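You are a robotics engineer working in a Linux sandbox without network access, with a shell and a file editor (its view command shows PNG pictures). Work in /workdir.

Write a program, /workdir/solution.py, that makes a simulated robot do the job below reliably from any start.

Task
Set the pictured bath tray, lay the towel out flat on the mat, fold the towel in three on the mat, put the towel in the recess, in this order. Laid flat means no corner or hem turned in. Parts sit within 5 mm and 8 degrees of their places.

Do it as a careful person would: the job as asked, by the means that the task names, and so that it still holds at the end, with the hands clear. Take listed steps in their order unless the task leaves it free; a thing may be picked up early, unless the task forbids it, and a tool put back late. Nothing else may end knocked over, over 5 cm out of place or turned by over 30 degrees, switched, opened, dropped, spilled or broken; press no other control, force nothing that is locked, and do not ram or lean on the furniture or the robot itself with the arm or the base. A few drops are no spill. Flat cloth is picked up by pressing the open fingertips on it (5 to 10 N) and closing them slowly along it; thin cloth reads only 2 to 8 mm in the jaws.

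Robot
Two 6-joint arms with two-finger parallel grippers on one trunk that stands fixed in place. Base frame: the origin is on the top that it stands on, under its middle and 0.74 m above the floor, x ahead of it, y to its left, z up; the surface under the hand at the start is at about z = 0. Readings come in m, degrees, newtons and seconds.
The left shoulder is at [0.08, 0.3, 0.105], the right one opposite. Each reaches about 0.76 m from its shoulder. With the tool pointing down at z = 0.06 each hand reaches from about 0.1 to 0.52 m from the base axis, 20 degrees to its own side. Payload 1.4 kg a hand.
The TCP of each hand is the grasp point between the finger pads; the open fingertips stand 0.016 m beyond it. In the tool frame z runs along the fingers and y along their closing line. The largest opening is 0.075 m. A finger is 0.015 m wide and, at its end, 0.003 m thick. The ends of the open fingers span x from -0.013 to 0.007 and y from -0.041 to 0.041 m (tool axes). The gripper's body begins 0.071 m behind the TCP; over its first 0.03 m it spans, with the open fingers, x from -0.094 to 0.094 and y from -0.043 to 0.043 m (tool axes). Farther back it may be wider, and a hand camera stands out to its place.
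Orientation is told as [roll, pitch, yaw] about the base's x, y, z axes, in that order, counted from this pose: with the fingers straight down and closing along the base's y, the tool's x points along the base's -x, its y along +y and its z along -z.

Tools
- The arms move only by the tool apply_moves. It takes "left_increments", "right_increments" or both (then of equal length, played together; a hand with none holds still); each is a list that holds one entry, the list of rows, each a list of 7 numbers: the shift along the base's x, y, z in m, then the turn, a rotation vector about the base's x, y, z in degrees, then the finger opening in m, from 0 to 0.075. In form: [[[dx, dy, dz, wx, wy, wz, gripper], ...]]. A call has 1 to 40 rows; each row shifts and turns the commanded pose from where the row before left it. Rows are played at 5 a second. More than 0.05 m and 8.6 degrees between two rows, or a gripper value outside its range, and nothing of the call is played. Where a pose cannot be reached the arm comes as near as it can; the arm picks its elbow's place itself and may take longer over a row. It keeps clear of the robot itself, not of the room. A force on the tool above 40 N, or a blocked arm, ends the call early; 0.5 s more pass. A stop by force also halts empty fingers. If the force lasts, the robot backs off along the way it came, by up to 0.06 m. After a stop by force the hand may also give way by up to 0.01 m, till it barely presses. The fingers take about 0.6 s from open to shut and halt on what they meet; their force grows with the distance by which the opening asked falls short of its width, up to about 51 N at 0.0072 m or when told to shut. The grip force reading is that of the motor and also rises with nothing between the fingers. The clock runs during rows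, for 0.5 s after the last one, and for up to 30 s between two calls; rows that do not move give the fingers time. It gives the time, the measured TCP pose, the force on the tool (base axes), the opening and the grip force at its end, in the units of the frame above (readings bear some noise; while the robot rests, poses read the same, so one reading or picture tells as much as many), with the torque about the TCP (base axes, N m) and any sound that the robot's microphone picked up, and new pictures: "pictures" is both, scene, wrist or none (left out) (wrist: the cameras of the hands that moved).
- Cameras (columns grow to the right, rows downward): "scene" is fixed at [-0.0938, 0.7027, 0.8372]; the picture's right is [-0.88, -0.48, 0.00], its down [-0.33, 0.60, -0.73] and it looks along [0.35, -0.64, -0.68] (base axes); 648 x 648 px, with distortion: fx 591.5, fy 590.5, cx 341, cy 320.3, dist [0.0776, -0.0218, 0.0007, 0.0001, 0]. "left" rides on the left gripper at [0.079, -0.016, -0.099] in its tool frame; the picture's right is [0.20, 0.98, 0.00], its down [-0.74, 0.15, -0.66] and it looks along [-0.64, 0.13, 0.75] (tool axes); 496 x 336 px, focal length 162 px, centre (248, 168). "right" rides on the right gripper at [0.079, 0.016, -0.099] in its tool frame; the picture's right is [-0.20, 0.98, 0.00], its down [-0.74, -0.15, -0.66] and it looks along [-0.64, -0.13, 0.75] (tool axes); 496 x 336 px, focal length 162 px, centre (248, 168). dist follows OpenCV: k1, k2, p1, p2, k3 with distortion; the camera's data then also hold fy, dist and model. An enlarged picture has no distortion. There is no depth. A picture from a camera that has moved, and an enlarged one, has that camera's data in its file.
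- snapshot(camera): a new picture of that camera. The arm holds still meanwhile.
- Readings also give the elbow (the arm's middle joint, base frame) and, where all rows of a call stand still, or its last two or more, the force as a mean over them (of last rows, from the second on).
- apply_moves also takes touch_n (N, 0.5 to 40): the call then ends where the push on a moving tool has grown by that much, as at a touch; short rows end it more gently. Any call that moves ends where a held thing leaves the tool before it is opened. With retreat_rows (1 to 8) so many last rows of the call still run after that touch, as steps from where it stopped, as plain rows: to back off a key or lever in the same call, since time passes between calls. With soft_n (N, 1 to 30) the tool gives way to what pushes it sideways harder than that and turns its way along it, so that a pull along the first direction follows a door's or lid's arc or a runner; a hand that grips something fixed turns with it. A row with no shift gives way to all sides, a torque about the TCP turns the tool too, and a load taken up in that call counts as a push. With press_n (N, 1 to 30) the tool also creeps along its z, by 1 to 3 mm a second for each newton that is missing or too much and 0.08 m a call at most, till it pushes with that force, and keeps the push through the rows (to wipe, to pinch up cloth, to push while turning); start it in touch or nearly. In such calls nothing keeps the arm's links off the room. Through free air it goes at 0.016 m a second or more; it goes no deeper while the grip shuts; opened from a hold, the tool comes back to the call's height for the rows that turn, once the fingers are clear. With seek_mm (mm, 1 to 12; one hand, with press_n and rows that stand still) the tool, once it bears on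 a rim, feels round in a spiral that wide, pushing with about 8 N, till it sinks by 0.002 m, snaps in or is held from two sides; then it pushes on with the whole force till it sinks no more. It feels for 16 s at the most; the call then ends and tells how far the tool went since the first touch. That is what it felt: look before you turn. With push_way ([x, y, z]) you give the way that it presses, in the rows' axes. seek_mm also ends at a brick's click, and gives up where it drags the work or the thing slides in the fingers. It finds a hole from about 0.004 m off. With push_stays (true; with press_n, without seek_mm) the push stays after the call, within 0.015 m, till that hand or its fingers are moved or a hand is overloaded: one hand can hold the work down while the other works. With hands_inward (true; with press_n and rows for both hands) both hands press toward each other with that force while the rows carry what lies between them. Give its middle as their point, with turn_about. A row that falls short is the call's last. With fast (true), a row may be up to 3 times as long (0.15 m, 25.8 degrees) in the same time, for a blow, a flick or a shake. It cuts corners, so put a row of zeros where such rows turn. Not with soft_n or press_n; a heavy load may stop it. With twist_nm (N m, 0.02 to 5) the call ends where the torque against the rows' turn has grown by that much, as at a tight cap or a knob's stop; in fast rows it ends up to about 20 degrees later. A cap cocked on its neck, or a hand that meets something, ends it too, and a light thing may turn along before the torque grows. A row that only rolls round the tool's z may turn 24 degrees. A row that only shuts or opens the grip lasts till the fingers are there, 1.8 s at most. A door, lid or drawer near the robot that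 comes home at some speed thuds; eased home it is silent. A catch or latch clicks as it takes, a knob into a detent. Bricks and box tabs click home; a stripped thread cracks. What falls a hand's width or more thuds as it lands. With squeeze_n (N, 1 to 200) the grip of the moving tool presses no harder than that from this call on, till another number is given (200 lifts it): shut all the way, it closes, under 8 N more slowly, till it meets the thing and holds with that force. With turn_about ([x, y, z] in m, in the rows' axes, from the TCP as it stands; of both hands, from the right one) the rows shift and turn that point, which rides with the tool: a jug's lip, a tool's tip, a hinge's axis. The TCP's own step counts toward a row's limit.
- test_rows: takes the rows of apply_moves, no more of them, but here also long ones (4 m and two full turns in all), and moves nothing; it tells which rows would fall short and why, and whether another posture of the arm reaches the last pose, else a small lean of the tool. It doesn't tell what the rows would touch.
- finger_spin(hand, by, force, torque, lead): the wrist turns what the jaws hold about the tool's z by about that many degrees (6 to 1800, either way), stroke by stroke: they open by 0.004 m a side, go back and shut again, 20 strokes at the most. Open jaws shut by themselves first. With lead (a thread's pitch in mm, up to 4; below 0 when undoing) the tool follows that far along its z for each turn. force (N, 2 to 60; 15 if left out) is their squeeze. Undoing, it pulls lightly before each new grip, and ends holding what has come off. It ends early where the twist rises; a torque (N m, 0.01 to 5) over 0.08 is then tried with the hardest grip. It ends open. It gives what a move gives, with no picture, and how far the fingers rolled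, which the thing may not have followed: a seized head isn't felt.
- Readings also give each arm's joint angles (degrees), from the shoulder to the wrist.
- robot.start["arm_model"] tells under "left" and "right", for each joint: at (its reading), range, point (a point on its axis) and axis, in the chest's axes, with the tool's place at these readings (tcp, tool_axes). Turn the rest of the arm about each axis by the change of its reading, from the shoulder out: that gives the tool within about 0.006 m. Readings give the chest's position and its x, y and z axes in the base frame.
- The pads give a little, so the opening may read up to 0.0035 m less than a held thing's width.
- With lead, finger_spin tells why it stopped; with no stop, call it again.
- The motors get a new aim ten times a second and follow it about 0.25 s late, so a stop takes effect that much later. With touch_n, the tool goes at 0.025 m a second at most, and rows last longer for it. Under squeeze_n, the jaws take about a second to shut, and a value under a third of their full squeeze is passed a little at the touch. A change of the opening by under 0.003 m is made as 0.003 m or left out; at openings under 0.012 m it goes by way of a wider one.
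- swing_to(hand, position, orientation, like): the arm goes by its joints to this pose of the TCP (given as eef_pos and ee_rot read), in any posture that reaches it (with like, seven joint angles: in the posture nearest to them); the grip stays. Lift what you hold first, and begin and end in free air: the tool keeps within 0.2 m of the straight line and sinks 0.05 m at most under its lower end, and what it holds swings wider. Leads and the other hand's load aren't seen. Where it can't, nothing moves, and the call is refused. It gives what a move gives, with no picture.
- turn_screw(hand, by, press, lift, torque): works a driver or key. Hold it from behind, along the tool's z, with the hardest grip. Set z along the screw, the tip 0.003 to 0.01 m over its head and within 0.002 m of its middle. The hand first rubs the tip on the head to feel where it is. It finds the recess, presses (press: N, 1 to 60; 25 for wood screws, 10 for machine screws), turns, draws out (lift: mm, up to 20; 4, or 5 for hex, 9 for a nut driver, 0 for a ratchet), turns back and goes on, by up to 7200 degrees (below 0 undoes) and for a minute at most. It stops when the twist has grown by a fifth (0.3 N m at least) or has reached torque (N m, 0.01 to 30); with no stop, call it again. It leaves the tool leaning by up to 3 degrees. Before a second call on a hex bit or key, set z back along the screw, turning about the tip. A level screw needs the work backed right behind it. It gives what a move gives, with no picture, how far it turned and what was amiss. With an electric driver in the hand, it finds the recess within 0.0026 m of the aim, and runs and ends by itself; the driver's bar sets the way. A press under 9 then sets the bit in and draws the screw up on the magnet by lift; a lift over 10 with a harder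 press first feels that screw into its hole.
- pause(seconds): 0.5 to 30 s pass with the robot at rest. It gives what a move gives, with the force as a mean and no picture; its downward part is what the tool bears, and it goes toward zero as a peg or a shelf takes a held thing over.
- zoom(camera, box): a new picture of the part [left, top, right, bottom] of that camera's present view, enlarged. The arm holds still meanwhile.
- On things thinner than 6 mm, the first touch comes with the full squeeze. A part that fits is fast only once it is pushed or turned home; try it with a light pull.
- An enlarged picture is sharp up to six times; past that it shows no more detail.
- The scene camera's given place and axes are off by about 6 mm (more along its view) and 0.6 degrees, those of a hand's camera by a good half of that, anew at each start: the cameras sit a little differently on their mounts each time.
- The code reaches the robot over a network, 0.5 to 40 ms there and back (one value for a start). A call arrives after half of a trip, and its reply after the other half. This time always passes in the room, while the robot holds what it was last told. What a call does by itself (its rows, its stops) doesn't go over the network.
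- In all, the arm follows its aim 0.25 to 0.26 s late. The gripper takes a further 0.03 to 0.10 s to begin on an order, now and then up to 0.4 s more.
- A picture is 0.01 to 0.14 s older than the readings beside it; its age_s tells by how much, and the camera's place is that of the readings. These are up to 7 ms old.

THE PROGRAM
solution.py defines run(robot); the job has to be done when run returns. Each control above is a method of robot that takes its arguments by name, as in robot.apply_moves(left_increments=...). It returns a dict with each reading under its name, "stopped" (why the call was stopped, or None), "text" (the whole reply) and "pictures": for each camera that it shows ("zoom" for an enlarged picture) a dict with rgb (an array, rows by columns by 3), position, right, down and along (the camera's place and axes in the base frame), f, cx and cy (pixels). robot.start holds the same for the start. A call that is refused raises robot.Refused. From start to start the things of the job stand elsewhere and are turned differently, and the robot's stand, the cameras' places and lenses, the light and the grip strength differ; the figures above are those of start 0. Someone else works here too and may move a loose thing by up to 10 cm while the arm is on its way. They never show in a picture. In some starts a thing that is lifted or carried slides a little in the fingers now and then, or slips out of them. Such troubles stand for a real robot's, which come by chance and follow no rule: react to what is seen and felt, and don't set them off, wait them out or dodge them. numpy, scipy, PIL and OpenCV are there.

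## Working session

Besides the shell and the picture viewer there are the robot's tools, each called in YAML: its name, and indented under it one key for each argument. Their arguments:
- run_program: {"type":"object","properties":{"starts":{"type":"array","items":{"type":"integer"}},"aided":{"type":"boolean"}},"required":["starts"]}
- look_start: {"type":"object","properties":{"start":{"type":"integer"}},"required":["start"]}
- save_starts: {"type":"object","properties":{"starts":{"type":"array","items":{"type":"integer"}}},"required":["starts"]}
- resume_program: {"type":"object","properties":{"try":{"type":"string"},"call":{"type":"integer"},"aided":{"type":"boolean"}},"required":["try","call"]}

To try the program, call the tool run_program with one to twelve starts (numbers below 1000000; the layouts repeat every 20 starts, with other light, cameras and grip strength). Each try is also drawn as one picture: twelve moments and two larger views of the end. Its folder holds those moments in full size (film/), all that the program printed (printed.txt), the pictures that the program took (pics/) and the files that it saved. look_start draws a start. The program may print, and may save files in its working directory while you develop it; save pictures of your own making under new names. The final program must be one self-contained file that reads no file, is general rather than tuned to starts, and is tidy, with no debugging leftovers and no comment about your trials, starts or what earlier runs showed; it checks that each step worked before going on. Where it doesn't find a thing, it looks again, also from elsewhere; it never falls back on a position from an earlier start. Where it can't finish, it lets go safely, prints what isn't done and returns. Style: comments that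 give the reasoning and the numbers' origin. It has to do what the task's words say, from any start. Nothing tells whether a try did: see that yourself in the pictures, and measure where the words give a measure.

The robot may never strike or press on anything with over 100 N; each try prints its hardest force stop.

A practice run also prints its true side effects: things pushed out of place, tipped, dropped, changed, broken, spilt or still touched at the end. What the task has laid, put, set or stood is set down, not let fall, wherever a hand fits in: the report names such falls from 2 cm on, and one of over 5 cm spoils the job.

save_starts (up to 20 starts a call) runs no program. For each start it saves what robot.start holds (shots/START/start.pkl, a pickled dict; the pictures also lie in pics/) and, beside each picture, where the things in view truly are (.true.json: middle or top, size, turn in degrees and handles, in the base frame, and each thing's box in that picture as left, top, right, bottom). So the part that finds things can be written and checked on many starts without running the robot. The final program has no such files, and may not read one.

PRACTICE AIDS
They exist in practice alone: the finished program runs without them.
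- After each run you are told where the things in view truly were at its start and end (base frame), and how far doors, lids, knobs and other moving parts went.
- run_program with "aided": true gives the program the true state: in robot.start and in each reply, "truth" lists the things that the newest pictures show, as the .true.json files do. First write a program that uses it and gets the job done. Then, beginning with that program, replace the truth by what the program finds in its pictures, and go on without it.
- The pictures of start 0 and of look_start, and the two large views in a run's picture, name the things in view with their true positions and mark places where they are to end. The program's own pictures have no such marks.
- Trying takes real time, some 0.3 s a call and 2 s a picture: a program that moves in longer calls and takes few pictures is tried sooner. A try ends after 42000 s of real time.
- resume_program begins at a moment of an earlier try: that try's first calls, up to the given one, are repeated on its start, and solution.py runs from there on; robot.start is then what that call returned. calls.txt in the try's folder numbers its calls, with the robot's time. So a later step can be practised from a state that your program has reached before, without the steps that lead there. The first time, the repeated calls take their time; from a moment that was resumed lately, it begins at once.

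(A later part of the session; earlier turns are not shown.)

run_program:
  starts: [52,53,54,55,56,57,58,59,60,61,62,63]
  aided: true

```text
start 52: the program ran to its end; ended at 1019 s after 559 calls; force stops 1, the hardest at 40 N; side effects: none; picture: runs/023_start52/film.png
truly, at the start (base frame, m): bath oil bottle middle [0.147, -0.561, 0.044], turned -70.0 degrees; lotion bottle middle [0.502, -0.445, 0.044], turned -69.0 degrees; mouthwash bottle middle [0.39, -0.511, 0.044], turned 31.0 degrees; cotton bud tub middle [0.473, -0.543, 0.038], turned 107.0 degrees; tub lid middle [0.222, -0.531, 0.009], turned -105.0 degrees; soap dish middle [0.352, -0.412, 0.009], turned 10.0 degrees; soap bar middle [0.256, -0.407, 0.011], turned -37.0 degrees; towel middle [0.434, 0.366, 0.018], its own corners [[0.551, 0.411, 0.003], [0.511, 0.286, 0.003], [0.364, 0.233, 0.003], [0.4, 0.504, 0.003]], 37% lying open; mat top [0.36, 0.085, 0.0], turned -90.0 degrees; recess top [0.355, -0.186, 0.006], turned -90.0 degrees; soap carton middle [0.22, -0.684, 0.01], turned -87.0 degrees; comb carton middle [0.284, -0.66, 0.009], turned -84.0 degrees; shampoo miniature middle [0.339, -0.614, 0.039], turned -44.0 degrees; face wipes pack middle [0.23, -0.8, 0.009], turned -90.0 degrees; toothbrush carton middle [0.402, -0.702, 0.01], turned -75.0 degrees; toothbrush carton middle [0.358, -0.785, 0.01], turned -80.0 degrees
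truly, at the end (base frame, m): bath oil bottle middle [0.366, -0.307, 0.052], turned -6.0 degrees; lotion bottle middle [0.428, -0.307, 0.052], turned 36.0 degrees; mouthwash bottle middle [0.49, -0.306, 0.052], turned -18.0 degrees; cotton bud tub middle [0.296, -0.306, 0.05], turned -3.0 degrees; tub lid middle [0.296, -0.306, 0.087], turned -94.0 degrees; soap dish middle [0.221, -0.306, 0.026], turned -89.0 degrees; soap bar middle [0.22, -0.306, 0.039], turned 90.0 degrees; towel middle [0.434, 0.366, 0.018], its own corners [[0.551, 0.411, 0.003], [0.511, 0.286, 0.003], [0.364, 0.233, 0.003], [0.4, 0.504, 0.003]], 37% lying open; mat top [0.36, 0.085, 0.0], turned -90.0 degrees; recess top [0.355, -0.186, 0.006], turned -90.0 degrees; bath tray middle [0.355, -0.235, 0.012], turned -90.0 degrees; shampoo miniature middle [0.339, -0.614, 0.039], turned -44.0 degrees; face wipes pack middle [0.485, -0.632, 0.009], turned 0.0 degrees; comb carton middle [0.285, -0.671, 0.009], turned -83.0 degrees; soap carton middle [0.22, -0.684, 0.01], turned -87.0 degrees; bath tray leaflet middle [0.636, -0.2, 0.133], turned -90.0 degrees
truly, parts that move: light switch rocker turns from -7 (shut) to 7 (open) degrees: 7 at the start, 7 to 7 on the way, 7 at the end
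[]
1019

start 53: the program ran to its end; ended at 1300 s after 970 calls; force stops 0; side effects: none; picture: runs/023_start53/film.png
truly, at the start (base frame, m): bath oil bottle middle [0.151, -0.457, 0.044], turned -1.0 degrees; lotion bottle middle [0.215, -0.405, 0.044], turned -113.0 degrees; mouthwash bottle middle [0.476, -0.475, 0.044], turned 136.0 degrees; cotton bud tub middle [0.368, -0.55, 0.038], turned -122.0 degrees; tub lid middle [0.334, -0.425, 0.009], turned -38.0 degrees; soap dish middle [0.237, -0.511, 0.009], turned -62.0 degrees; soap bar middle [0.046, -0.482, 0.011], turned 42.0 degrees; towel middle [0.402, 0.356, 0.022], its own corners [[0.504, 0.371, 0.003], [0.442, 0.258, 0.003], [0.282, 0.285, 0.003], [0.452, 0.429, 0.009]], 26% lying open; recess top [0.305, -0.186, 0.006], turned -90.0 degrees; shampoo miniature middle [0.289, -0.614, 0.039], turned -44.0 degrees; comb carton middle [0.234, -0.66, 0.009], turned -84.0 degrees; soap carton middle [0.17, -0.684, 0.01], turned -87.0 degrees; toothbrush carton middle [0.352, -0.702, 0.01], turned -75.0 degrees; face wipes pack middle [0.18, -0.8, 0.009], turned -90.0 degrees; face wipes pack middle [0.435, -0.632, 0.009], turned 0.0 degrees; toothbrush carton middle [0.308, -0.785, 0.01], turned -80.0 degrees
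truly, at the end (base frame, m): bath oil bottle middle [0.316, -0.308, 0.052], turned -53.0 degrees; lotion bottle middle [0.378, -0.307, 0.052], turned -104.0 degrees; mouthwash bottle middle [0.44, -0.306, 0.052], turned 55.0 degrees; cotton bud tub middle [0.246, -0.307, 0.05], turned 153.0 degrees; tub lid middle [0.246, -0.307, 0.087], turned 76.0 degrees; soap dish middle [0.323, -0.457, 0.009], turned 18.0 degrees; soap bar middle [0.046, -0.482, 0.011], turned 42.0 degrees; towel middle [0.402, 0.356, 0.022], its own corners [[0.504, 0.371, 0.003], [0.442, 0.258, 0.003], [0.282, 0.285, 0.003], [0.452, 0.429, 0.009]], 26% lying open; mat top [0.31, 0.085, 0.0], turned -90.0 degrees; recess top [0.305, -0.187, 0.006], turned -90.0 degrees; shampoo miniature middle [0.289, -0.614, 0.039], turned -44.0 degrees; bath tray middle [0.305, -0.236, 0.012], turned -90.0 degrees; face wipes pack middle [0.435, -0.632, 0.009], turned 0.0 degrees; comb carton middle [0.234, -0.66, 0.009], turned -84.0 degrees; toothbrush carton middle [0.352, -0.702, 0.01], turned -75.0 degrees; toothbrush carton middle [0.308, -0.785, 0.01], turned -80.0 degrees
truly, parts that move: light switch rocker turns from -7 (shut) to 7 (open) degrees: 7 at the start, 7 to 7 on the way, 7 at the end
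time up
1300

start 54: the program ran to its end; ended at 801 s after 477 calls; force stops 0; side effects: none; picture: runs/023_start54/film.png
truly, at the start (base frame, m): bath oil bottle middle [0.512, -0.503, 0.044], turned -166.0 degrees; lotion bottle middle [0.401, -0.398, 0.044], turned -80.0 degrees; mouthwash bottle middle [0.409, -0.494, 0.044], turned 39.0 degrees; cotton bud tub middle [0.198, -0.408, 0.038], turned 22.0 degrees; tub lid middle [0.127, -0.545, 0.009], turned -9.0 degrees; soap dish middle [0.316, -0.454, 0.009], turned 40.0 degrees; soap bar middle [0.114, -0.476, 0.011], turned 5.0 degrees; towel middle [0.337, 0.457, 0.02], its own corners [[0.435, 0.489, 0.003], [0.387, 0.362, 0.003], [0.23, 0.355, 0.003], [0.383, 0.547, 0.021]], 29% lying open; mat top [0.36, 0.085, 0.0], turned -90.0 degrees; recess top [0.355, -0.186, 0.006], turned -90.0 degrees; shampoo miniature middle [0.339, -0.614, 0.039], turned -44.0 degrees; comb carton middle [0.284, -0.66, 0.009], turned -84.0 degrees; soap carton middle [0.22, -0.684, 0.01], turned -87.0 degrees; bath tray middle [0.355, -0.235, 0.012], turned -90.0 degrees; toothbrush carton middle [0.402, -0.702, 0.01], turned -75.0 degrees; face wipes pack middle [0.485, -0.632, 0.009], turned 0.0 degrees
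truly, at the end (base frame, m): bath oil bottle middle [0.368, -0.307, 0.052], turned -30.0 degrees; lotion bottle middle [0.428, -0.306, 0.052], turned -64.0 degrees; mouthwash bottle middle [0.491, -0.308, 0.052], turned 166.0 degrees; cotton bud tub middle [0.298, -0.306, 0.05], turned 139.0 degrees; tub lid middle [0.298, -0.306, 0.087], turned 61.0 degrees; soap dish middle [0.221, -0.306, 0.026], turned -90.0 degrees; soap bar middle [0.22, -0.307, 0.039], turned -90.0 degrees; towel middle [0.337, 0.457, 0.02], its own corners [[0.435, 0.489, 0.003], [0.387, 0.362, 0.003], [0.23, 0.355, 0.003], [0.383, 0.547, 0.021]], 29% lying open; mat top [0.36, 0.085, 0.0], turned -90.0 degrees; recess top [0.355, -0.186, 0.006], turned -90.0 degrees; bath tray middle [0.355, -0.235, 0.012], turned -90.0 degrees; bath tray leaflet middle [0.635, -0.2, 0.133], turned -90.0 degrees; shampoo miniature middle [0.339, -0.614, 0.039], turned -44.0 degrees
truly, parts that move: light switch rocker turns from -7 (shut) to 7 (open) degrees: 7 at the start, 7 to 7 on the way, 7 at the end
[]
801

start 55: the program ran to its end; ended at 1088 s after 692 calls; force stops 1, the hardest at 40 N; side effects: caddy shampoo tipped; caddy shampoo was pushed out of place; picture: runs/023_start55/film.png
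truly, at the start (base frame, m): bath oil bottle middle [0.483, -0.306, 0.044], turned -38.0 degrees; lotion bottle middle [0.383, -0.316, 0.044], turned -175.0 degrees; mouthwash bottle middle [0.639, -0.388, 0.044], turned -69.0 degrees; cotton bud tub middle [0.548, -0.432, 0.038], turned 21.0 degrees; tub lid middle [0.24, -0.436, 0.009], turned -160.0 degrees; soap dish middle [0.247, -0.335, 0.009], turned -137.0 degrees; soap bar middle [0.123, -0.488, 0.011], turned -1.0 degrees; towel middle [0.371, 0.553, 0.02], its own corners [[0.459, 0.61, 0.003], [0.433, 0.485, 0.003], [0.349, 0.411, 0.021], [0.378, 0.67, 0.003]], 29% lying open; mat top [0.36, 0.185, 0.0], turned -90.0 degrees; recess top [0.355, -0.086, 0.006], turned -90.0 degrees; shampoo miniature middle [0.339, -0.514, 0.039], turned -44.0 degrees; comb carton middle [0.284, -0.56, 0.009], turned -84.0 degrees; soap carton middle [0.22, -0.584, 0.01], turned -87.0 degrees; toothbrush carton middle [0.402, -0.602, 0.01], turned -75.0 degrees; face wipes pack middle [0.485, -0.532, 0.009], turned 0.0 degrees; toothbrush carton middle [0.358, -0.685, 0.01], turned -80.0 degrees
truly, at the end (base frame, m): bath oil bottle middle [0.367, -0.207, 0.052], turned -154.0 degrees; lotion bottle middle [0.43, -0.207, 0.052], turned -82.0 degrees; mouthwash bottle middle [0.49, -0.208, 0.052], turned 30.0 degrees; cotton bud tub middle [0.297, -0.206, 0.05], turned 53.0 degrees; tub lid middle [0.297, -0.206, 0.087], turned -100.0 degrees; soap dish middle [0.22, -0.207, 0.026], turned -91.0 degrees; soap bar middle [0.22, -0.206, 0.039], turned -91.0 degrees; towel middle [0.371, 0.553, 0.02], its own corners [[0.459, 0.61, 0.003], [0.433, 0.485, 0.003], [0.349, 0.411, 0.021], [0.378, 0.67, 0.003]], 29%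 lying open; mat top [0.36, 0.185, 0.0], turned -90.0 degrees; recess top [0.355, -0.086, 0.006], turned -90.0 degrees; bath tray middle [0.355, -0.135, 0.012], turned -90.0 degrees; face wipes pack middle [0.485, -0.532, 0.009], turned 0.0 degrees; bath tray leaflet middle [0.635, -0.1, 0.133], turned -90.0 degrees; shampoo miniature middle [0.338, -0.592, 0.014], turned -124.0 degrees; comb carton middle [0.281, -0.581, 0.009], turned -87.0 degrees; toothbrush carton middle [0.406, -0.602, 0.01], turned -78.0 degrees
truly, parts that move: light switch rocker turns from -7 (shut) to 7 (open) degrees: 7 at the start, 7 to 7 on the way, 7 at the end
[]
1088

start 56: the program ran to its end; ended at 666 s after 436 calls; force stops 0; side effects: none; picture: runs/023_start56/film.png
truly, at the start (base frame, m): bath oil bottle middle [0.437, -0.4, 0.044], turned 16.0 degrees; lotion bottle middle [0.405, -0.538, 0.044], turned -19.0 degrees; mouthwash bottle middle [0.57, -0.475, 0.044], turned 57.0 degrees; cotton bud tub middle [0.272, -0.505, 0.038], turned 87.0 degrees; tub lid middle [0.224, -0.601, 0.009], turned -174.0 degrees; soap dish middle [0.327, -0.43, 0.009], turned 2.0 degrees; soap bar middle [0.214, -0.44, 0.011], turned -82.0 degrees; towel middle [0.365, 0.42, 0.019], its own corners [[0.461, 0.48, 0.004], [0.445, 0.339, 0.003], [0.285, 0.313, 0.003], [0.327, 0.552, 0.003]], 37% lying open; mat top [0.36, 0.085, 0.0], turned -90.0 degrees; recess top [0.355, -0.186, 0.006], turned -90.0 degrees; soap carton middle [0.22, -0.684, 0.01], turned -87.0 degrees; comb carton middle [0.284, -0.66, 0.009], turned -84.0 degrees; shampoo miniature middle [0.339, -0.614, 0.039], turned -44.0 degrees; face wipes pack middle [0.23, -0.8, 0.009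], turned -90.0 degrees; toothbrush carton middle [0.402, -0.702, 0.01], turned -75.0 degrees; toothbrush carton middle [0.358, -0.785, 0.01], turned -80.0 degrees
truly, at the end (base frame, m): bath oil bottle middle [0.367, -0.306, 0.052], turned -147.0 degrees; lotion bottle middle [0.429, -0.308, 0.052], turned -178.0 degrees; mouthwash bottle middle [0.49, -0.307, 0.052], turned 56.0 degrees; cotton bud tub middle [0.296, -0.306, 0.05], turned -161.0 degrees; tub lid middle [0.295, -0.306, 0.087], turned -70.0 degrees; soap dish middle [0.219, -0.307, 0.026], turned -89.0 degrees; soap bar middle [0.217, -0.306, 0.039], turned -89.0 degrees; towel middle [0.365, 0.42, 0.019], its own corners [[0.461, 0.48, 0.004], [0.445, 0.339, 0.003], [0.285, 0.313, 0.003], [0.327, 0.552, 0.003]], 37% lying open; mat top [0.36, 0.085, 0.0], turned -90.0 degrees; recess top [0.355, -0.186, 0.006], turned -90.0 degrees; bath tray middle [0.355, -0.235, 0.012], turned -90.0 degrees; shampoo miniature middle [0.339, -0.614, 0.039], turned -44.0 degrees; face wipes pack middle [0.486, -0.633, 0.009], turned 1.0 degrees; comb carton middle [0.284, -0.66, 0.009], turned -84.0 degrees; toothbrush carton middle [0.402, -0.702, 0.01], turned -75.0 degrees; bath tray leaflet middle [0.635, -0.2, 0.133], turned -90.0 degrees
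truly, parts that move: light switch rocker turns from -7 (shut) to 7 (open) degrees: 7 at the start, 7 to 7 on the way, 7 at the end
[]
666

start 57: the program ran to its end; ended at 686 s after 454 calls; force stops 0; side effects: none; picture: runs/023_start57/film.png
truly, at the start (base frame, m): bath oil bottle middle [0.649, -0.472, 0.044], turned 51.0 degrees; lotion bottle middle [0.506, -0.482, 0.044], turned -168.0 degrees; mouthwash bottle middle [0.57, -0.462, 0.044], turned -96.0 degrees; cotton bud tub middle [0.336, -0.529, 0.038], turned 92.0 degrees; tub lid middle [0.067, -0.503, 0.009], turned 86.0 degrees; soap dish middle [0.225, -0.411, 0.009], turned 12.0 degrees; soap bar middle [0.325, -0.405, 0.011], turned 88.0 degrees; towel middle [0.426, 0.451, 0.024], its own corners [[0.505, 0.529, 0.003], [0.515, 0.405, 0.003], [0.403, 0.337, 0.006], [0.413, 0.541, 0.003]], 25% lying open; mat top [0.36, 0.085, 0.0], turned -90.0 degrees; recess top [0.355, -0.186, 0.006], turned -90.0 degrees; shampoo miniature middle [0.339, -0.614, 0.039], turned -44.0 degrees; comb carton middle [0.284, -0.66, 0.009], turned -84.0 degrees; soap carton middle [0.22, -0.684, 0.01], turned -87.0 degrees; bath tray middle [0.355, -0.235, 0.012], turned -90.0 degrees; toothbrush carton middle [0.402, -0.702, 0.01], turned -75.0 degrees; face wipes pack middle [0.485, -0.632, 0.009], turned 0.0 degrees
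truly, at the end (base frame, m): bath oil bottle middle [0.368, -0.307, 0.052], turned 143.0 degrees; lotion bottle middle [0.428, -0.307, 0.052], turned 136.0 degrees; mouthwash bottle middle [0.49, -0.308, 0.052], turned 15.0 degrees; cotton bud tub middle [0.299, -0.307, 0.05], turned -114.0 degrees; tub lid middle [0.298, -0.307, 0.087], turned 169.0 degrees; soap dish middle [0.22, -0.308, 0.026], turned -89.0 degrees; soap bar middle [0.219, -0.306, 0.039], turned 91.0 degrees; towel middle [0.426, 0.451, 0.024], its own corners [[0.505, 0.529, 0.003], [0.515, 0.405, 0.003], [0.403, 0.337, 0.006], [0.413, 0.541, 0.003]], 25% lying open; mat top [0.36, 0.085, 0.0], turned -90.0 degrees; recess top [0.355, -0.186, 0.006], turned -90.0 degrees; bath tray middle [0.355, -0.235, 0.012], turned -90.0 degrees; shampoo miniature middle [0.339, -0.614, 0.039], turned -44.0 degrees; comb carton middle [0.284, -0.66, 0.009], turned -84.0 degrees; soap carton middle [0.22, -0.684, 0.01], turned -87.0 degrees; face wipes pack middle [0.485, -0.632, 0.009], turned 0.0 degrees; toothbrush carton middle [0.402, -0.702, 0.01], turned -75.0 degrees
truly, parts that move: light switch rocker turns from -7 (shut) to 7 (open) degrees: 7 at the start, 7 to 7 on the way, 7 at the end
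[]
686

start 58: the program ran to its end; ended at 809 s after 519 calls; force stops 0; side effects: none; picture: runs/023_start58/film.png
truly, at the start (base frame, m): bath oil bottle middle [0.367, -0.477, 0.044], turned 30.0 degrees; lotion bottle middle [0.554, -0.487, 0.044], turned -160.0 degrees; mouthwash bottle middle [0.259, -0.407, 0.044], turned -178.0 degrees; cotton bud tub middle [0.268, -0.559, 0.038], turned 46.0 degrees; tub lid middle [0.46, -0.444, 0.009], turned -57.0 degrees; soap dish middle [0.083, -0.5, 0.009], turned -149.0 degrees; soap bar middle [0.19, -0.406, 0.011], turned -98.0 degrees; towel middle [0.464, 0.448, 0.02], its own corners [[0.569, 0.46, 0.003], [0.495, 0.361, 0.003], [0.413, 0.317, 0.019], [0.508, 0.543, 0.003]], 29% lying open; mat top [0.36, 0.085, 0.0], turned -90.0 degrees; recess top [0.355, -0.186, 0.006], turned -90.0 degrees; shampoo miniature middle [0.339, -0.614, 0.039], turned -44.0 degrees; comb carton middle [0.284, -0.66, 0.009], turned -84.0 degrees; soap carton middle [0.22, -0.684, 0.01], turned -87.0 degrees; bath tray middle [0.355, -0.235, 0.012], turned -90.0 degrees; toothbrush carton middle [0.402, -0.702, 0.01], turned -75.0 degrees; face wipes pack middle [0.485, -0.632, 0.009], turned 0.0 degrees
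truly, at the end (base frame, m): bath oil bottle middle [0.366, -0.307, 0.052], turned 39.0 degrees; lotion bottle middle [0.428, -0.307, 0.052], turned 140.0 degrees; mouthwash bottle middle [0.491, -0.306, 0.052], turned -105.0 degrees; cotton bud tub middle [0.296, -0.308, 0.05], turned -24.0 degrees; tub lid middle [0.296, -0.308, 0.087], turned -68.0 degrees; soap dish middle [0.219, -0.307, 0.026], turned 90.0 degrees; soap bar middle [0.217, -0.306, 0.039], turned -89.0 degrees; towel middle [0.464, 0.448, 0.02], its own corners [[0.569, 0.46, 0.003], [0.495, 0.361, 0.003], [0.413, 0.317, 0.019], [0.508, 0.543, 0.003]], 29% lying open; mat top [0.36, 0.085, 0.0], turned -90.0 degrees; recess top [0.355, -0.186, 0.006], turned -90.0 degrees; bath tray middle [0.355, -0.235, 0.012], turned -90.0 degrees; bath tray leaflet middle [0.635, -0.2, 0.133], turned -90.0 degrees; shampoo miniature middle [0.339, -0.614, 0.039], turned -44.0 degrees; face wipes pack middle [0.485, -0.632, 0.009], turned 0.0 degrees; comb carton middle [0.284, -0.66, 0.009], turned -84.0 degrees
truly, parts that move: light switch rocker turns from -7 (shut) to 7 (open) degrees: 7 at the start, 7 to 7 on the way, 7 at the end
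[]
809

start 59: the program ran to its end; ended at 849 s after 510 calls; force stops 0; side effects: none; picture: runs/023_start59/film.png
truly, at the start (base frame, m): bath oil bottle middle [0.41, -0.444, 0.044], turned 89.0 degrees; lotion bottle middle [0.284, -0.471, 0.044], turned -43.0 degrees; mouthwash bottle middle [0.359, -0.506, 0.044], turned 123.0 degrees; cotton bud tub middle [0.552, -0.451, 0.038], turned -85.0 degrees; tub lid middle [0.182, -0.478, 0.009], turned 154.0 degrees; soap dish middle [0.368, -0.375, 0.009], turned -1.0 degrees; soap bar middle [0.255, -0.38, 0.011], turned -93.0 degrees; towel middle [0.374, 0.429, 0.017], its own corners [[0.49, 0.438, 0.003], [0.425, 0.326, 0.003], [0.28, 0.323, 0.003], [0.364, 0.576, 0.003]], 41% lying open; mat top [0.36, 0.135, 0.0], turned -90.0 degrees; recess top [0.355, -0.136, 0.006], turned -90.0 degrees; shampoo miniature middle [0.339, -0.564, 0.039], turned -44.0 degrees; soap carton middle [0.22, -0.634, 0.01], turned -87.0 degrees; comb carton middle [0.284, -0.61, 0.009], turned -84.0 degrees; toothbrush carton middle [0.402, -0.652, 0.01], turned -75.0 degrees; face wipes pack middle [0.23, -0.75, 0.009], turned -90.0 degrees; toothbrush carton middle [0.358, -0.735, 0.01], turned -80.0 degrees
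truly, at the end (base frame, m): bath oil bottle middle [0.368, -0.257, 0.052], turned 17.0 degrees; lotion bottle middle [0.428, -0.257, 0.052], turned -100.0 degrees; mouthwash bottle middle [0.491, -0.257, 0.052], turned -41.0 degrees; cotton bud tub middle [0.296, -0.256, 0.05], turned -29.0 degrees; tub lid middle [0.296, -0.256, 0.087], turned -65.0 degrees; soap dish middle [0.221, -0.258, 0.026], turned 90.0 degrees; soap bar middle [0.221, -0.256, 0.039], turned 92.0 degrees; towel middle [0.374, 0.429, 0.017], its own corners [[0.49, 0.438, 0.003], [0.425, 0.326, 0.003], [0.28, 0.323, 0.003], [0.364, 0.576, 0.003]], 41% lying open; mat top [0.36, 0.135, 0.0], turned -90.0 degrees; recess top [0.355, -0.136, 0.006], turned -90.0 degrees; bath tray middle [0.355, -0.185, 0.012], turned -90.0 degrees; bath tray leaflet middle [0.635, -0.15, 0.133], turned -90.0 degrees; shampoo miniature middle [0.339, -0.564, 0.039], turned -44.0 degrees
truly, parts that move: light switch rocker turns from -7 (shut) to 7 (open) degrees: 7 at the start, 7 to 7 on the way, 7 at the end
[]
849

start 60: the program ran to its end; ended at 766 s after 493 calls; force stops 1, the hardest at 51 N; side effects: none; picture: runs/023_start60/film.png
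truly, at the start (base frame, m): bath oil bottle middle [0.486, -0.422, 0.044], turned 71.0 degrees; lotion bottle middle [0.479, -0.539, 0.044], turned 110.0 degrees; mouthwash bottle middle [0.41, -0.431, 0.044], turned 14.0 degrees; cotton bud tub middle [0.387, -0.51, 0.038], turned 107.0 degrees; tub lid middle [0.23, -0.553, 0.009], turned -86.0 degrees; soap dish middle [0.301, -0.441, 0.009], turned -3.0 degrees; soap bar middle [0.212, -0.411, 0.011], turned -128.0 degrees; towel middle [0.372, 0.429, 0.024], its own corners [[0.447, 0.475, 0.004], [0.431, 0.344, 0.003], [0.263, 0.344, 0.003], [0.409, 0.511, 0.007]], 26% lying open; mat top [0.36, 0.085, 0.0], turned -90.0 degrees; recess top [0.355, -0.186, 0.006], turned -90.0 degrees; shampoo miniature middle [0.339, -0.614, 0.039], turned -44.0 degrees; soap carton middle [0.22, -0.684, 0.01], turned -87.0 degrees; comb carton middle [0.284, -0.66, 0.009], turned -84.0 degrees; face wipes pack middle [0.23, -0.8, 0.009], turned -90.0 degrees; toothbrush carton middle [0.402, -0.702, 0.01], turned -75.0 degrees; toothbrush carton middle [0.358, -0.785, 0.01], turned -80.0 degrees
truly, at the end (base frame, m): bath oil bottle middle [0.366, -0.307, 0.052], turned -12.0 degrees; lotion bottle middle [0.428, -0.307, 0.052], turned -127.0 degrees; mouthwash bottle middle [0.491, -0.306, 0.052], turned -91.0 degrees; cotton bud tub middle [0.297, -0.309, 0.05], turned 79.0 degrees; tub lid middle [0.297, -0.308, 0.087], turned 61.0 degrees; soap dish middle [0.221, -0.308, 0.026], turned -90.0 degrees; soap bar middle [0.221, -0.306, 0.039], turned 90.0 degrees; towel middle [0.372, 0.429, 0.024], its own corners [[0.447, 0.475, 0.004], [0.431, 0.344, 0.003], [0.263, 0.344, 0.003], [0.409, 0.511, 0.007]],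 26% lying open; mat top [0.36, 0.085, 0.0], turned -90.0 degrees; recess top [0.355, -0.186, 0.006], turned -90.0 degrees; bath tray middle [0.355, -0.235, 0.012], turned -90.0 degrees; bath tray leaflet middle [0.635, -0.2, 0.133], turned -90.0 degrees
truly, parts that move: light switch rocker turns from -7 (shut) to 7 (open) degrees: 7 at the start, 7 to 7 on the way, 7 at the end
[]
766

start 61: the program ran to its end; ended at 1302 s after 788 calls; force stops 0; side effects: none; picture: runs/023_start61/film.png
truly, at the start (base frame, m): bath oil bottle middle [0.354, -0.358, 0.044], turned 57.0 degrees; lotion bottle middle [0.591, -0.419, 0.044], turned -64.0 degrees; mouthwash bottle middle [0.384, -0.487, 0.044], turned 164.0 degrees; cotton bud tub middle [0.447, -0.372, 0.038], turned 171.0 degrees; tub lid middle [0.179, -0.414, 0.009], turned -162.0 degrees; soap dish middle [0.271, -0.385, 0.009], turned 175.0 degrees; soap bar middle [0.32, -0.477, 0.011], turned -73.0 degrees; towel middle [0.35, 0.502, 0.019], its own corners [[0.442, 0.561, 0.003], [0.433, 0.423, 0.003], [0.281, 0.374, 0.003], [0.317, 0.636, 0.003]], 36% lying open; mat top [0.31, 0.135, 0.0], turned -90.0 degrees; recess top [0.305, -0.136, 0.006], turned -90.0 degrees; shampoo miniature middle [0.289, -0.564, 0.039], turned -44.0 degrees; comb carton middle [0.234, -0.61, 0.009], turned -84.0 degrees; soap carton middle [0.17, -0.634, 0.01], turned -87.0 degrees; toothbrush carton middle [0.352, -0.652, 0.01], turned -75.0 degrees; face wipes pack middle [0.435, -0.582, 0.009], turned 0.0 degrees; face wipes pack middle [0.18, -0.75, 0.009], turned -90.0 degrees
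truly, at the end (base frame, m): bath oil bottle middle [0.316, -0.257, 0.052], turned 14.0 degrees; lotion bottle middle [0.379, -0.257, 0.052], turned 25.0 degrees; mouthwash bottle middle [0.44, -0.257, 0.052], turned -14.0 degrees; cotton bud tub middle [0.247, -0.256, 0.05], turned -86.0 degrees; tub lid middle [0.401, -0.413, 0.021], turned 66.0 degrees; soap dish middle [0.171, -0.257, 0.026], turned -89.0 degrees; soap bar middle [0.172, -0.256, 0.039], turned 92.0 degrees; towel middle [0.35, 0.502, 0.019], its own corners [[0.442, 0.561, 0.003], [0.433, 0.423, 0.003], [0.281, 0.374, 0.003], [0.317, 0.636, 0.003]], 36% lying open; recess top [0.305, -0.136, 0.006], turned -90.0 degrees; shampoo miniature middle [0.289, -0.564, 0.039], turned -44.0 degrees; face wipes pack middle [0.435, -0.582, 0.009], turned 0.0 degrees; bath tray middle [0.305, -0.185, 0.012], turned -90.0 degrees; toothbrush carton middle [0.352, -0.652, 0.01], turned -75.0 degrees; comb carton middle [0.234, -0.61, 0.009], turned -84.0 degrees; comb carton middle [0.465, -0.706, 0.009], turned -83.0 degrees; bath tray leaflet middle [0.595, -0.148, 0.133], turned -88.0 degrees
truly, parts that move: light switch rocker turns from -7 (shut) to 7 (open) degrees: 7 at the start, 7 to 7 on the way, 7 at the end
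time up
1302

start 62: the program ran to its end; ended at 1037 s after 712 calls; force stops 1, the hardest at 41 N; side effects: none; picture: runs/023_start62/film.png
truly, at the start (base frame, m): bath oil bottle middle [0.275, -0.555, 0.044], turned -115.0 degrees; lotion bottle middle [0.537, -0.455, 0.044], turned -139.0 degrees; mouthwash bottle middle [0.454, -0.454, 0.044], turned 95.0 degrees; cotton bud tub middle [0.39, -0.412, 0.038], turned -68.0 degrees; tub lid middle [0.064, -0.482, 0.009], turned 164.0 degrees; soap dish middle [0.601, -0.561, 0.009], turned -143.0 degrees; soap bar middle [0.218, -0.467, 0.011], turned -33.0 degrees; towel middle [0.402, 0.363, 0.023], its own corners [[0.483, 0.435, 0.003], [0.475, 0.297, 0.003], [0.342, 0.248, 0.003], [0.415, 0.455, 0.004]], 25% lying open; mat top [0.36, 0.085, 0.0], turned -90.0 degrees; recess top [0.355, -0.186, 0.006], turned -90.0 degrees; shampoo miniature middle [0.339, -0.614, 0.039], turned -44.0 degrees; comb carton middle [0.284, -0.66, 0.009], turned -84.0 degrees; soap carton middle [0.22, -0.684, 0.01], turned -87.0 degrees; bath tray middle [0.355, -0.235, 0.012], turned -90.0 degrees; toothbrush carton middle [0.402, -0.702, 0.01], turned -75.0 degrees; face wipes pack middle [0.485, -0.632, 0.009], turned 0.0 degrees
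truly, at the end (base frame, m): bath oil bottle middle [0.366, -0.306, 0.052], turned -70.0 degrees; lotion bottle middle [0.43, -0.307, 0.052], turned -56.0 degrees; mouthwash bottle middle [0.49, -0.306, 0.052], turned -75.0 degrees; cotton bud tub middle [0.296, -0.308, 0.05], turned -179.0 degrees; tub lid middle [0.296, -0.308, 0.087], turned 20.0 degrees; soap dish middle [0.221, -0.306, 0.026], turned 90.0 degrees; soap bar middle [0.222, -0.306, 0.039], turned 90.0 degrees; towel middle [0.402, 0.363, 0.023], its own corners [[0.483, 0.435, 0.003], [0.475, 0.297, 0.003], [0.342, 0.248, 0.003], [0.415, 0.455, 0.004]], 25% lying open; mat top [0.36, 0.085, 0.0], turned -90.0 degrees; recess top [0.355, -0.186, 0.006], turned -90.0 degrees; bath tray middle [0.355, -0.235, 0.012], turned -90.0 degrees; comb carton middle [0.284, -0.66, 0.009], turned -84.0 degrees; bath tray leaflet middle [0.635, -0.2, 0.133], turned -90.0 degrees; soap carton middle [0.22, -0.684, 0.01], turned -87.0 degrees; face wipes pack middle [0.485, -0.632, 0.009], turned 0.0 degrees
truly, parts that move: light switch rocker turns from -7 (shut) to 7 (open) degrees: 7 at the start, 7 to 7 on the way, 7 at the end
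[]
1037

start 63: the program ran to its end; ended at 672 s after 433 calls; force stops 0; side effects: none; picture: runs/023_start63/film.png
truly, at the start (base frame, m): bath oil bottle middle [0.49, -0.45, 0.044], turned -169.0 degrees; lotion bottle middle [0.627, -0.465, 0.044], turned -156.0 degrees; mouthwash bottle middle [0.116, -0.522, 0.044], turned -79.0 degrees; cotton bud tub middle [0.194, -0.531, 0.038], turned 162.0 degrees; tub lid middle [0.394, -0.462, 0.009], turned 99.0 degrees; soap dish middle [0.308, -0.427, 0.009], turned -6.0 degrees; soap bar middle [0.208, -0.444, 0.011], turned 166.0 degrees; towel middle [0.345, 0.466, 0.018], its own corners [[0.457, 0.513, 0.003], [0.428, 0.39, 0.003], [0.256, 0.335, 0.003], [0.328, 0.598, 0.003]], 40% lying open; mat top [0.36, 0.085, 0.0], turned -90.0 degrees; recess top [0.355, -0.186, 0.006], turned -90.0 degrees; shampoo miniature middle [0.339, -0.614, 0.039], turned -44.0 degrees; comb carton middle [0.284, -0.66, 0.009], turned -84.0 degrees; soap carton middle [0.22, -0.684, 0.01], turned -87.0 degrees; bath tray middle [0.355, -0.235, 0.012], turned -90.0 degrees; toothbrush carton middle [0.402, -0.702, 0.01], turned -75.0 degrees; face wipes pack middle [0.485, -0.632, 0.009], turned 0.0 degrees
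truly, at the end (base frame, m): bath oil bottle middle [0.367, -0.307, 0.052], turned -61.0 degrees; lotion bottle middle [0.428, -0.306, 0.052], turned 108.0 degrees; mouthwash bottle middle [0.491, -0.307, 0.052], turned 59.0 degrees; cotton bud tub middle [0.297, -0.307, 0.05], turned -165.0 degrees; tub lid middle [0.297, -0.307, 0.087], turned -153.0 degrees; soap dish middle [0.219, -0.307, 0.026], turned 90.0 degrees; soap bar middle [0.221, -0.306, 0.039], turned -89.0 degrees; towel middle [0.345, 0.466, 0.018], its own corners [[0.457, 0.513, 0.003], [0.428, 0.39, 0.003], [0.256, 0.335, 0.003], [0.328, 0.598, 0.003]], 40% lying open; mat top [0.36, 0.085, 0.0], turned -90.0 degrees; recess top [0.355, -0.186, 0.006], turned -90.0 degrees; bath tray middle [0.355, -0.235, 0.012], turned -90.0 degrees; bath tray leaflet middle [0.638, -0.198, 0.133], turned -89.0 degrees; shampoo miniature middle [0.339, -0.614, 0.039], turned -44.0 degrees
truly, parts that move: light switch rocker turns from -7 (shut) to 7 (open) degrees: 7 at the start, 7 to 7 on the way, 7 at the end
[]
672
```

```bash
cd /workdir; cat dev/t89.py; python3 dev/t89.py 023 | cut -c1-220
```

```text
import re,glob,sys,collections
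for f in sorted(glob.glob(f'/workdir/runs/{sys.argv[1]}_*/notes.txt'),key=lambda s:int(re.search(r'start(\d+)',s)[1])):
    L=open(f).read().split('\n');out=[];last=None
    for l in L:
        b=l.split('] ',1)[-1];k=l[1:].split()[0] if l else ''
        if b.startswith('DROP'): m=re.match(r'DROP (\D+) (\S+) \[(.*)\]',b);out.append(f'\n  {m[1][:5]} z{float(m[3].split()[2]):.0f}:');last=None
        elif b.startswith('LIES') and out:
            m=re.match(r'LIES (\D+) \[(.*)\] (\S+) (\S+)',b)
            if m:
                c=[round(float(x)*1000) for x in m[2].split(',')];s=f'@{c[0]},{c[1]},{c[2]}/t{m[3]}'
                if last is None or max(abs(a-b) for a,b in zip(c,last))>6: out.append(s)
                last=c
        elif b.startswith('pick plan') and out and 'face' in b:
            m=re.search(r'pick plan (\D+) \S+ tilt (\S+) \S+ (\w+) face (\d+) to (\d+)',b)
            if (m[3],m[4])!=('tray','0') and (m[3],m[4])!=('tub','0') and (m[3],m[4])!=('dish','0'): out.append(f'[{k}:{m[4]}>{m[3]}{m[5]} l{m[2]}]')
        elif b.startswith(('TROUBLE','FAILED')) and 'forced' not in b:
            t=re.sub(r'the (mouthwash|lotion|bath oil|tub|lid|dish|soap)|TROUBLE|\bis\b','',b);t={'out of reach':'OOR'}.get(t.strip(),' '.join(t.split())[:22])
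            if out and out[-1].split('*')[0]==t: n=int((out[-1]+'*1').split('*')[1]);out[-1]=f'{t}*{n+1}'
            else: out.append(t)
    print(f.split('/')[-2],' '.join(out).replace('FAILED could not be pu','FAIL').replace('no longer where it was','moved?').replace('the fingers missed','miss').replace('cannot be brought to i','asheld').replace('does not go into its p','nogo').replace('not where it was set d','notset'))
023_start52 
  mouth z53: @494,-404,15/t90 [40:90>table90 l-8] @50,-600,15/t90 [73:90>tray0 l37] a move was stopped in  @233,-639,270/t23 FAILED was not found moved? @524,-381,29/t69 [124:90>table90 l-11] 
  lotio z145: @216,-584,15/t90 [147:90>tray0 l42] 
  bath  z54: @391,-296,39/t90 [197:90>table9 l-23] @132,-580,44/t0 
  tub z57: @303,-410,34/t94 [277:90>table14 l-25] @128,-585,38/t0 
  lid z54: @292,-438,9/t0 miss @353,-493,9/t0 
  dish z44: @342,-475,9/t0 
  soap z55: @220,-391,11/t0 [492:90>table9 l-27] @349,-456,44/t0
023_start53 
  mouth z44: @395,-415,15/t90 [43:90>tray0 l35] 
  lotio z54: @269,-375,33/t62 [93:90>tray0 l45] [96:90>tray0 l24] [99:90>tray0 l46] 
  bath  z42: @227,-422,15/t90 [144:90>table9 l-27] @76,-600,44/t0 
  tub z45: @253,-297,44/t90 [221:90>tray0 l-38] 
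  lid z80: @307,-401,9/t0 OOR @237,-511,9/t0 [328:0>table0 l14] 
  dish z32: @244,-501,9/t0 FAILED out of reach FAILED has no dish to  OOR [366:0>table0 l12] nogo @323,-451,9/t0 nogo*3
023_start54 
  mouth z44: @437,-139,21/t90 [42:90>table90 l0] [46:90>table90 l1] @382,-521,15/t90 [80:90>tray0 l33] 
  lotio z44: @479,-341,39/t90 [130:90>table90 l32] asheld @429,-436,15/t90 [156:90>table9 l-24] @416,-449,44/t0 
  bath  z44: @376,-406,15/t90 [241:90>tray0 l34] 
  tub z55: @249,-381,38/t0 
  lid z30: @196,-524,9/t0 
  dish z33: @370,-512,9/t0 
  soap z55: @194,-412,11/t0
023_start55 
  mouth z58: @522,-384,15/t90 [43:90>tray0 l41] 
  lotio z44: @472,-245,39/t90 [93:90>table90 l36] @357,-376,15/t90 [133:90>table9 l-27] @364,-365,44/t0 
  bath  z57: @315,-504,15/t90 [227:90>table9 l24] a move was stopped in  @344,-494,161/t14 FAILED was not found 
  tub z40: @367,-348,20/t90 [309:90>tray0 l38] 
  lid z41: @255,-417,9/t0 
  dish z54: @220,-299,22/t17 nogo @368,-352,9/t0 
  soap z48: @238,-306,11/t0 [615:90>table90 l-2] @368,-366,15/t90 [648:90>tray0 l43]
023_start56 
  mouth z47: @577,-460,44/t0 a move was stopped in  
  lotio z41: @397,-439,15/t90 [107:90>tray0 l33] 
  bath  z52: @378,-396,15/t90 [154:90>table9 l31] @107,-594,44/t0 
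  tub z40: @435,-588,20/t90 [233:90>table14 l-17] @111,-586,38/t0 
  lid z52: @307,-474,9/t0 
  dish z52: @284,-416,9/t0 
  soap z62: @224,-398,11/t0
023_start57 
  mouth z37: @476,-429,15/t90 [40:90>tray0 l34] 
  lotio z44: @579,-518,15/t90 [95:90>table90 l35] @430,-434,15/t90 [132:90>table9 l-25] a move was stopped in  @444,-431,15/t90 [151:90>table9 l-26] @410,-462,44/t0 
  bath  z51: @396,-404,15/t90 [230:90>tray0 l34] 
  tub z41: @289,-451,20/t90 [278:90>tray0 l29] 
  lid z47: @195,-493,9/t0 
  dish z54: @213,-320,33/t0 
  soap z51: @286,-396,11/t0
023_start58 has slipped out of the @265,-399,44/t0 
  mouth z36: @258,-401,44/t0 
  lotio z50: @404,-388,15/t90 [114:90>table9 l26] @107,-632,44/t0 
  bath  z52: @292,-537,15/t90 [203:90>table90 l6] @356,-454,15/t90 [241:90>tray0 l36] 
  tub z46: @324,-316,44/t90 [306:90>table90 l4] @360,-456,20/t90 [338:90>tray0 l33] 
  lid z50: @375,-400,9/t0 
  dish z42: @145,-470,9/t0 
  soap z44: @196,-409,11/t0
023_start59 
  mouth z33: @443,-366,15/t90 [49:90>tray0 l33] has slipped out of the @287,-476,44/t0 
  lotio z41: @343,-470,15/t90 [113:90>table90 l-9] moved? @289,-492,15/t90 [126:90>table90 l10] [129:90>table90 l-3] @111,-597,15/t90 [162:90>tray0 l41] 
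  bath  z54: @388,-264,39/t90 [220:90>table9 l-26] @104,-600,44/t0 
  tub z45: @326,-247,44/t90 [320:90>tray0 l-32] 
  lid z41: @243,-428,9/t0 
  dish z53: @293,-352,21/t24 a move was stopped in  @253,-381,11/t0 
  soap z72: @240,-345,11/t0
023_start60 
  mouth z54: @486,-317,38/t93 [39:90>tray0 l-26] asheld @519,-307,43/t70 [105:90>table90 l25] @117,-592,15/t90 [138:90>tray0 l-33] 
  lotio z46: @389,-338,39/t90 [186:90>tray0 l42] 
  bath  z44: @382,-304,39/t90 [253:90>tray0 l-41] 
  tub z40: @391,-512,38/t0 moved? @323,-535,38/t0 
  lid z107: @328,-348,33/t0 a move was stopped in  
  dish z53: @264,-408,21/t20 
  soap z60: @217,-412,11/t0
023_start61 
  mouth z94: @375,-339,26/t74 [52:90>table90 l-4] @411,-447,15/t90 [83:90>tray0 l35] 
  lotio z52: @414,-360,15/t90 [139:90>table9 l-28] @400,-450,44/t0 
  bath  z44: @343,-246,39/t90 [220:90>table9 l-27] @402,-450,44/t0 
  tub z53: @302,-340,38/t0 
  lid z56: @185,-355,9/t180 [343:180>table96 l-40] @401,-413,21/t90 [371:90>table33 l-6] [374:90>tub0 l41] [377:90>table33 l-6] it not clear how lies [389:90>table33 l-6] [392:90>tub0 l41] [395:90>table33 l-6] it not cle
  dish z61: @242,-363,9/t0 
  soap z92: @190,-288,46/t0 nogo @58,-605,11/t0 [693:90>table33 l-6] [697:90>tub0 l41] [700:90>table33 l-6] it not clear how lies @401,-413,21/t90 [712:90>table33 l-6] [715:90>tub0 l41] [718:90>table33 l-6] it not clear 
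023_start62 
  mouth z54: @418,-396,15/t90 [45:90>table9 l23] @103,-602,44/t0 
  lotio z54: @401,-414,15/t90 [187:90>tray0 l37] a move was stopped in  @133,-594,44/t0 
  bath  z41: @283,-552,15/t90 FAILED out of reach 
  tub z54: @198,-404,20/t90 [297:90>table90 l6] @358,-445,20/t90 [327:90>tray0 l33] 
  lid z50: @149,-488,9/t180 [401:180>table96 l-33] @357,-444,20/t90 [463:90>table33 l-9] @345,-439,9/t0 [521:0>table0 l35] 
  dish z17: @434,-493,9/t0 
  soap z61: @231,-405,11/t0 [618:90>table90 l27] @357,-466,15/t90 [649:90>table9 l-27] @347,-466,44/t0
023_start63 
  mouth z43: @306,-524,15/t90 [41:90>table90 l-12] asheld @127,-604,15/t90 [106:90>tray0 l36] 
  lotio z52: @452,-415,15/t90 [158:90>tray0 l42] 
  bath  z37: @383,-424,23/t79 [213:90>tray0 l21] 
  tub z54: @300,-353,62/t0 
  lid z104: @348,-382,9/t0 
  dish z53: @231,-375,27/t25 
  soap z43: @210,-420,11/t0
```

```bash
cd /workdir/runs; grep -n "stopped" 023_start{52,55,56,57,59,60,62}/notes.txt | cut -c1-260; echo; sed -n '/DROP bath/,/DROP tub/p' 023_start55/notes.txt | cut -c1-170 | head -50
```

```text
023_start52/notes.txt:50:[82 164s] TROUBLE a move was stopped in row 1 (right hand): the force on the tool passed its limit at 40 N (the readings are from after the stop); the commanded pose is now the measured one
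023_start55/notes.txt:141:[236 425s] TROUBLE a move was stopped in row 1 (right hand): the force on the tool passed its limit at 40 N (the readings are from after the stop); the commanded pose is now the measured one
023_start56/notes.txt:29:[48 111s] TROUBLE a move was stopped in row 4 (right hand): the held thing left the tool; the commanded pose is now the measured one
023_start57/notes.txt:77:[142 253s] TROUBLE a move was stopped in row 4 (right hand): the held thing left the tool; the commanded pose is now the measured one
023_start59/notes.txt:272:[452 765s] TROUBLE a move was stopped in row 4 (right hand): the held thing left the tool; the commanded pose is now the measured one
023_start60/notes.txt:199:[364 586s] TROUBLE a move was stopped in row 5 (right hand): the force on the tool passed its limit at 51 N (the readings are from after the stop); the commanded pose is now the measured one
023_start62/notes.txt:133:[208 315s] TROUBLE a move was stopped in row 3 (right hand): the force on the tool passed its limit at 41 N (the readings are from after the stop); the commanded pose is now the measured one

[215 391s] DROP bath oil 7/10 [ 386. -264.   57.]
[215 391s] TROUBLE forced
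[223 403s] stock 3 lid 1.77 err(0,-1,0) tilt 0/0
[224 403s] closely bath oil 1.21 err(-1,1,-1) tilt 89/90
[225 403s] closely bath oil 0.42 err(-13,-3,28) tilt 24/90
[226 403s] closely bath oil 0.65 err(21,1,-8) tilt 101/90
[227 403s] closely bath oil 0.64 err(-3,-35,-1) tilt 101/90
[227 403s] stock 3 bath oil 1.11 err(-1,1,-1) tilt 89/90
[227 403s] stock 3 tub 1.32 err(-0,-1,2) tilt 0/0
[227 403s] stock 3 soap 1.77 err(-0,0,0) tilt 0/0 yaw -0
[227 403s] stock 3 dish 1.49 err(0,0,1) tilt 0/0 yaw 0
[227 403s] LIES bath oil [0.315, -0.504, 0.015] 90 88.0 age 1
[227 403s] pick plan bath oil 2.9 tilt 24 0.048 table face 90 to 9
[230 418s] last look False 1.54 err(-1,0,-1) tilt 89/90
[236 425s] TROUBLE a move was stopped in row 1 (right hand): the force on the tool passed its limit at 40 N (the readings are from after the stop); the commanded pose is 
[244 441s] stock 3 lid 1.6 err(0,0,1) tilt 0/0
[245 441s] closely bath oil 0.18 err(71,-208,-279) tilt 0/71
[246 441s] closely bath oil 0.59 err(-21,-238,-279) tilt 0/71
[246 441s] stock 3 bath oil 0.49 err(-21,-238,-279) tilt 0/71
[246 441s] stock 3 tub 1.12 err(-1,1,2) tilt 0/0
[246 441s] stock 3 soap 1.49 err(0,1,0) tilt 0/0 yaw -1
[246 441s] stock 3 dish 1.56 err(0,1,1) tilt 0/0 yaw 0
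[248 451s] stock 4 lid 1.66 err(0,-0,1) tilt 0/0
[249 451s] closely bath oil 0.37 err(-83,-313,-341) tilt 0/76
[250 451s] closely bath oil 0.47 err(-83,-320,-342) tilt 0/76
[251 451s] closely bath oil 0.35 err(110,-207,-342) tilt 0/76
[252 451s] closely bath oil 0.35 err(114,-209,-342) tilt 0/76
[252 451s] stock 4 bath oil 0.37 err(-83,-320,-342) tilt 0/76
[252 451s] stock 4 tub 1.1 err(-1,0,2) tilt 0/0
[252 451s] stock 4 soap 1.64 err(0,1,0) tilt 0/0 yaw -1
[252 451s] stock 4 dish 1.57 err(-0,1,1) tilt 0/0 yaw 1
[254 460s] stock 5 lid 1.68 err(-0,-1,1) tilt 0/0
[255 460s] closely bath oil 0.54 err(-147,-153,-211) tilt 24/79
[256 460s] closely bath oil 0.44 err(-154,-154,-208) tilt 0/79
[257 460s] closely bath oil 0.55 err(-148,-153,-211) tilt 22/79
[258 460s] closely bath oil 0.28 err(12,-127,-208) tilt 0/79
[258 460s] stock 5 bath oil 0.45 err(-148,-153,-211) tilt 22/79
[258 460s] stock 5 tub 1.11 err(-3,2,2) tilt 0/0
[258 460s] stock 5 soap 1.76 err(-0,1,0) tilt 0/0 yaw -1
[258 460s] stock 5 dish 1.66 err(0,1,1) tilt 0/0 yaw 1
[260 467s] stock 6 lid 1.67 err(-0,-0,1) tilt 0/0
[260 467s] stock 6 bath oil -inf False
[260 467s] stock 6 tub 1.0 err(-4,0,2) tilt 0/0
[260 467s] stock 6 soap 1.79 err(-1,1,0) tilt 0/0 yaw -0
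[260 467s] stock 6 dish 1.57 err(1,1,1) tilt 0/0 yaw 0
[262 475s] stock 7 lid 1.67 err(1,-0,1) tilt 0/0
[263 475s] closely bath oil 0.28 err(134,57,-213) tilt 0/58
[264 475s] closely bath oil 0.55 err(142,58,-244) tilt 72/58
[265 475s] closely bath oil 0.44 err(122,56,-213) tilt 0/58
[265 475s] stock 7 bath oil 0.45 err(142,58,-244) tilt 72/58
```

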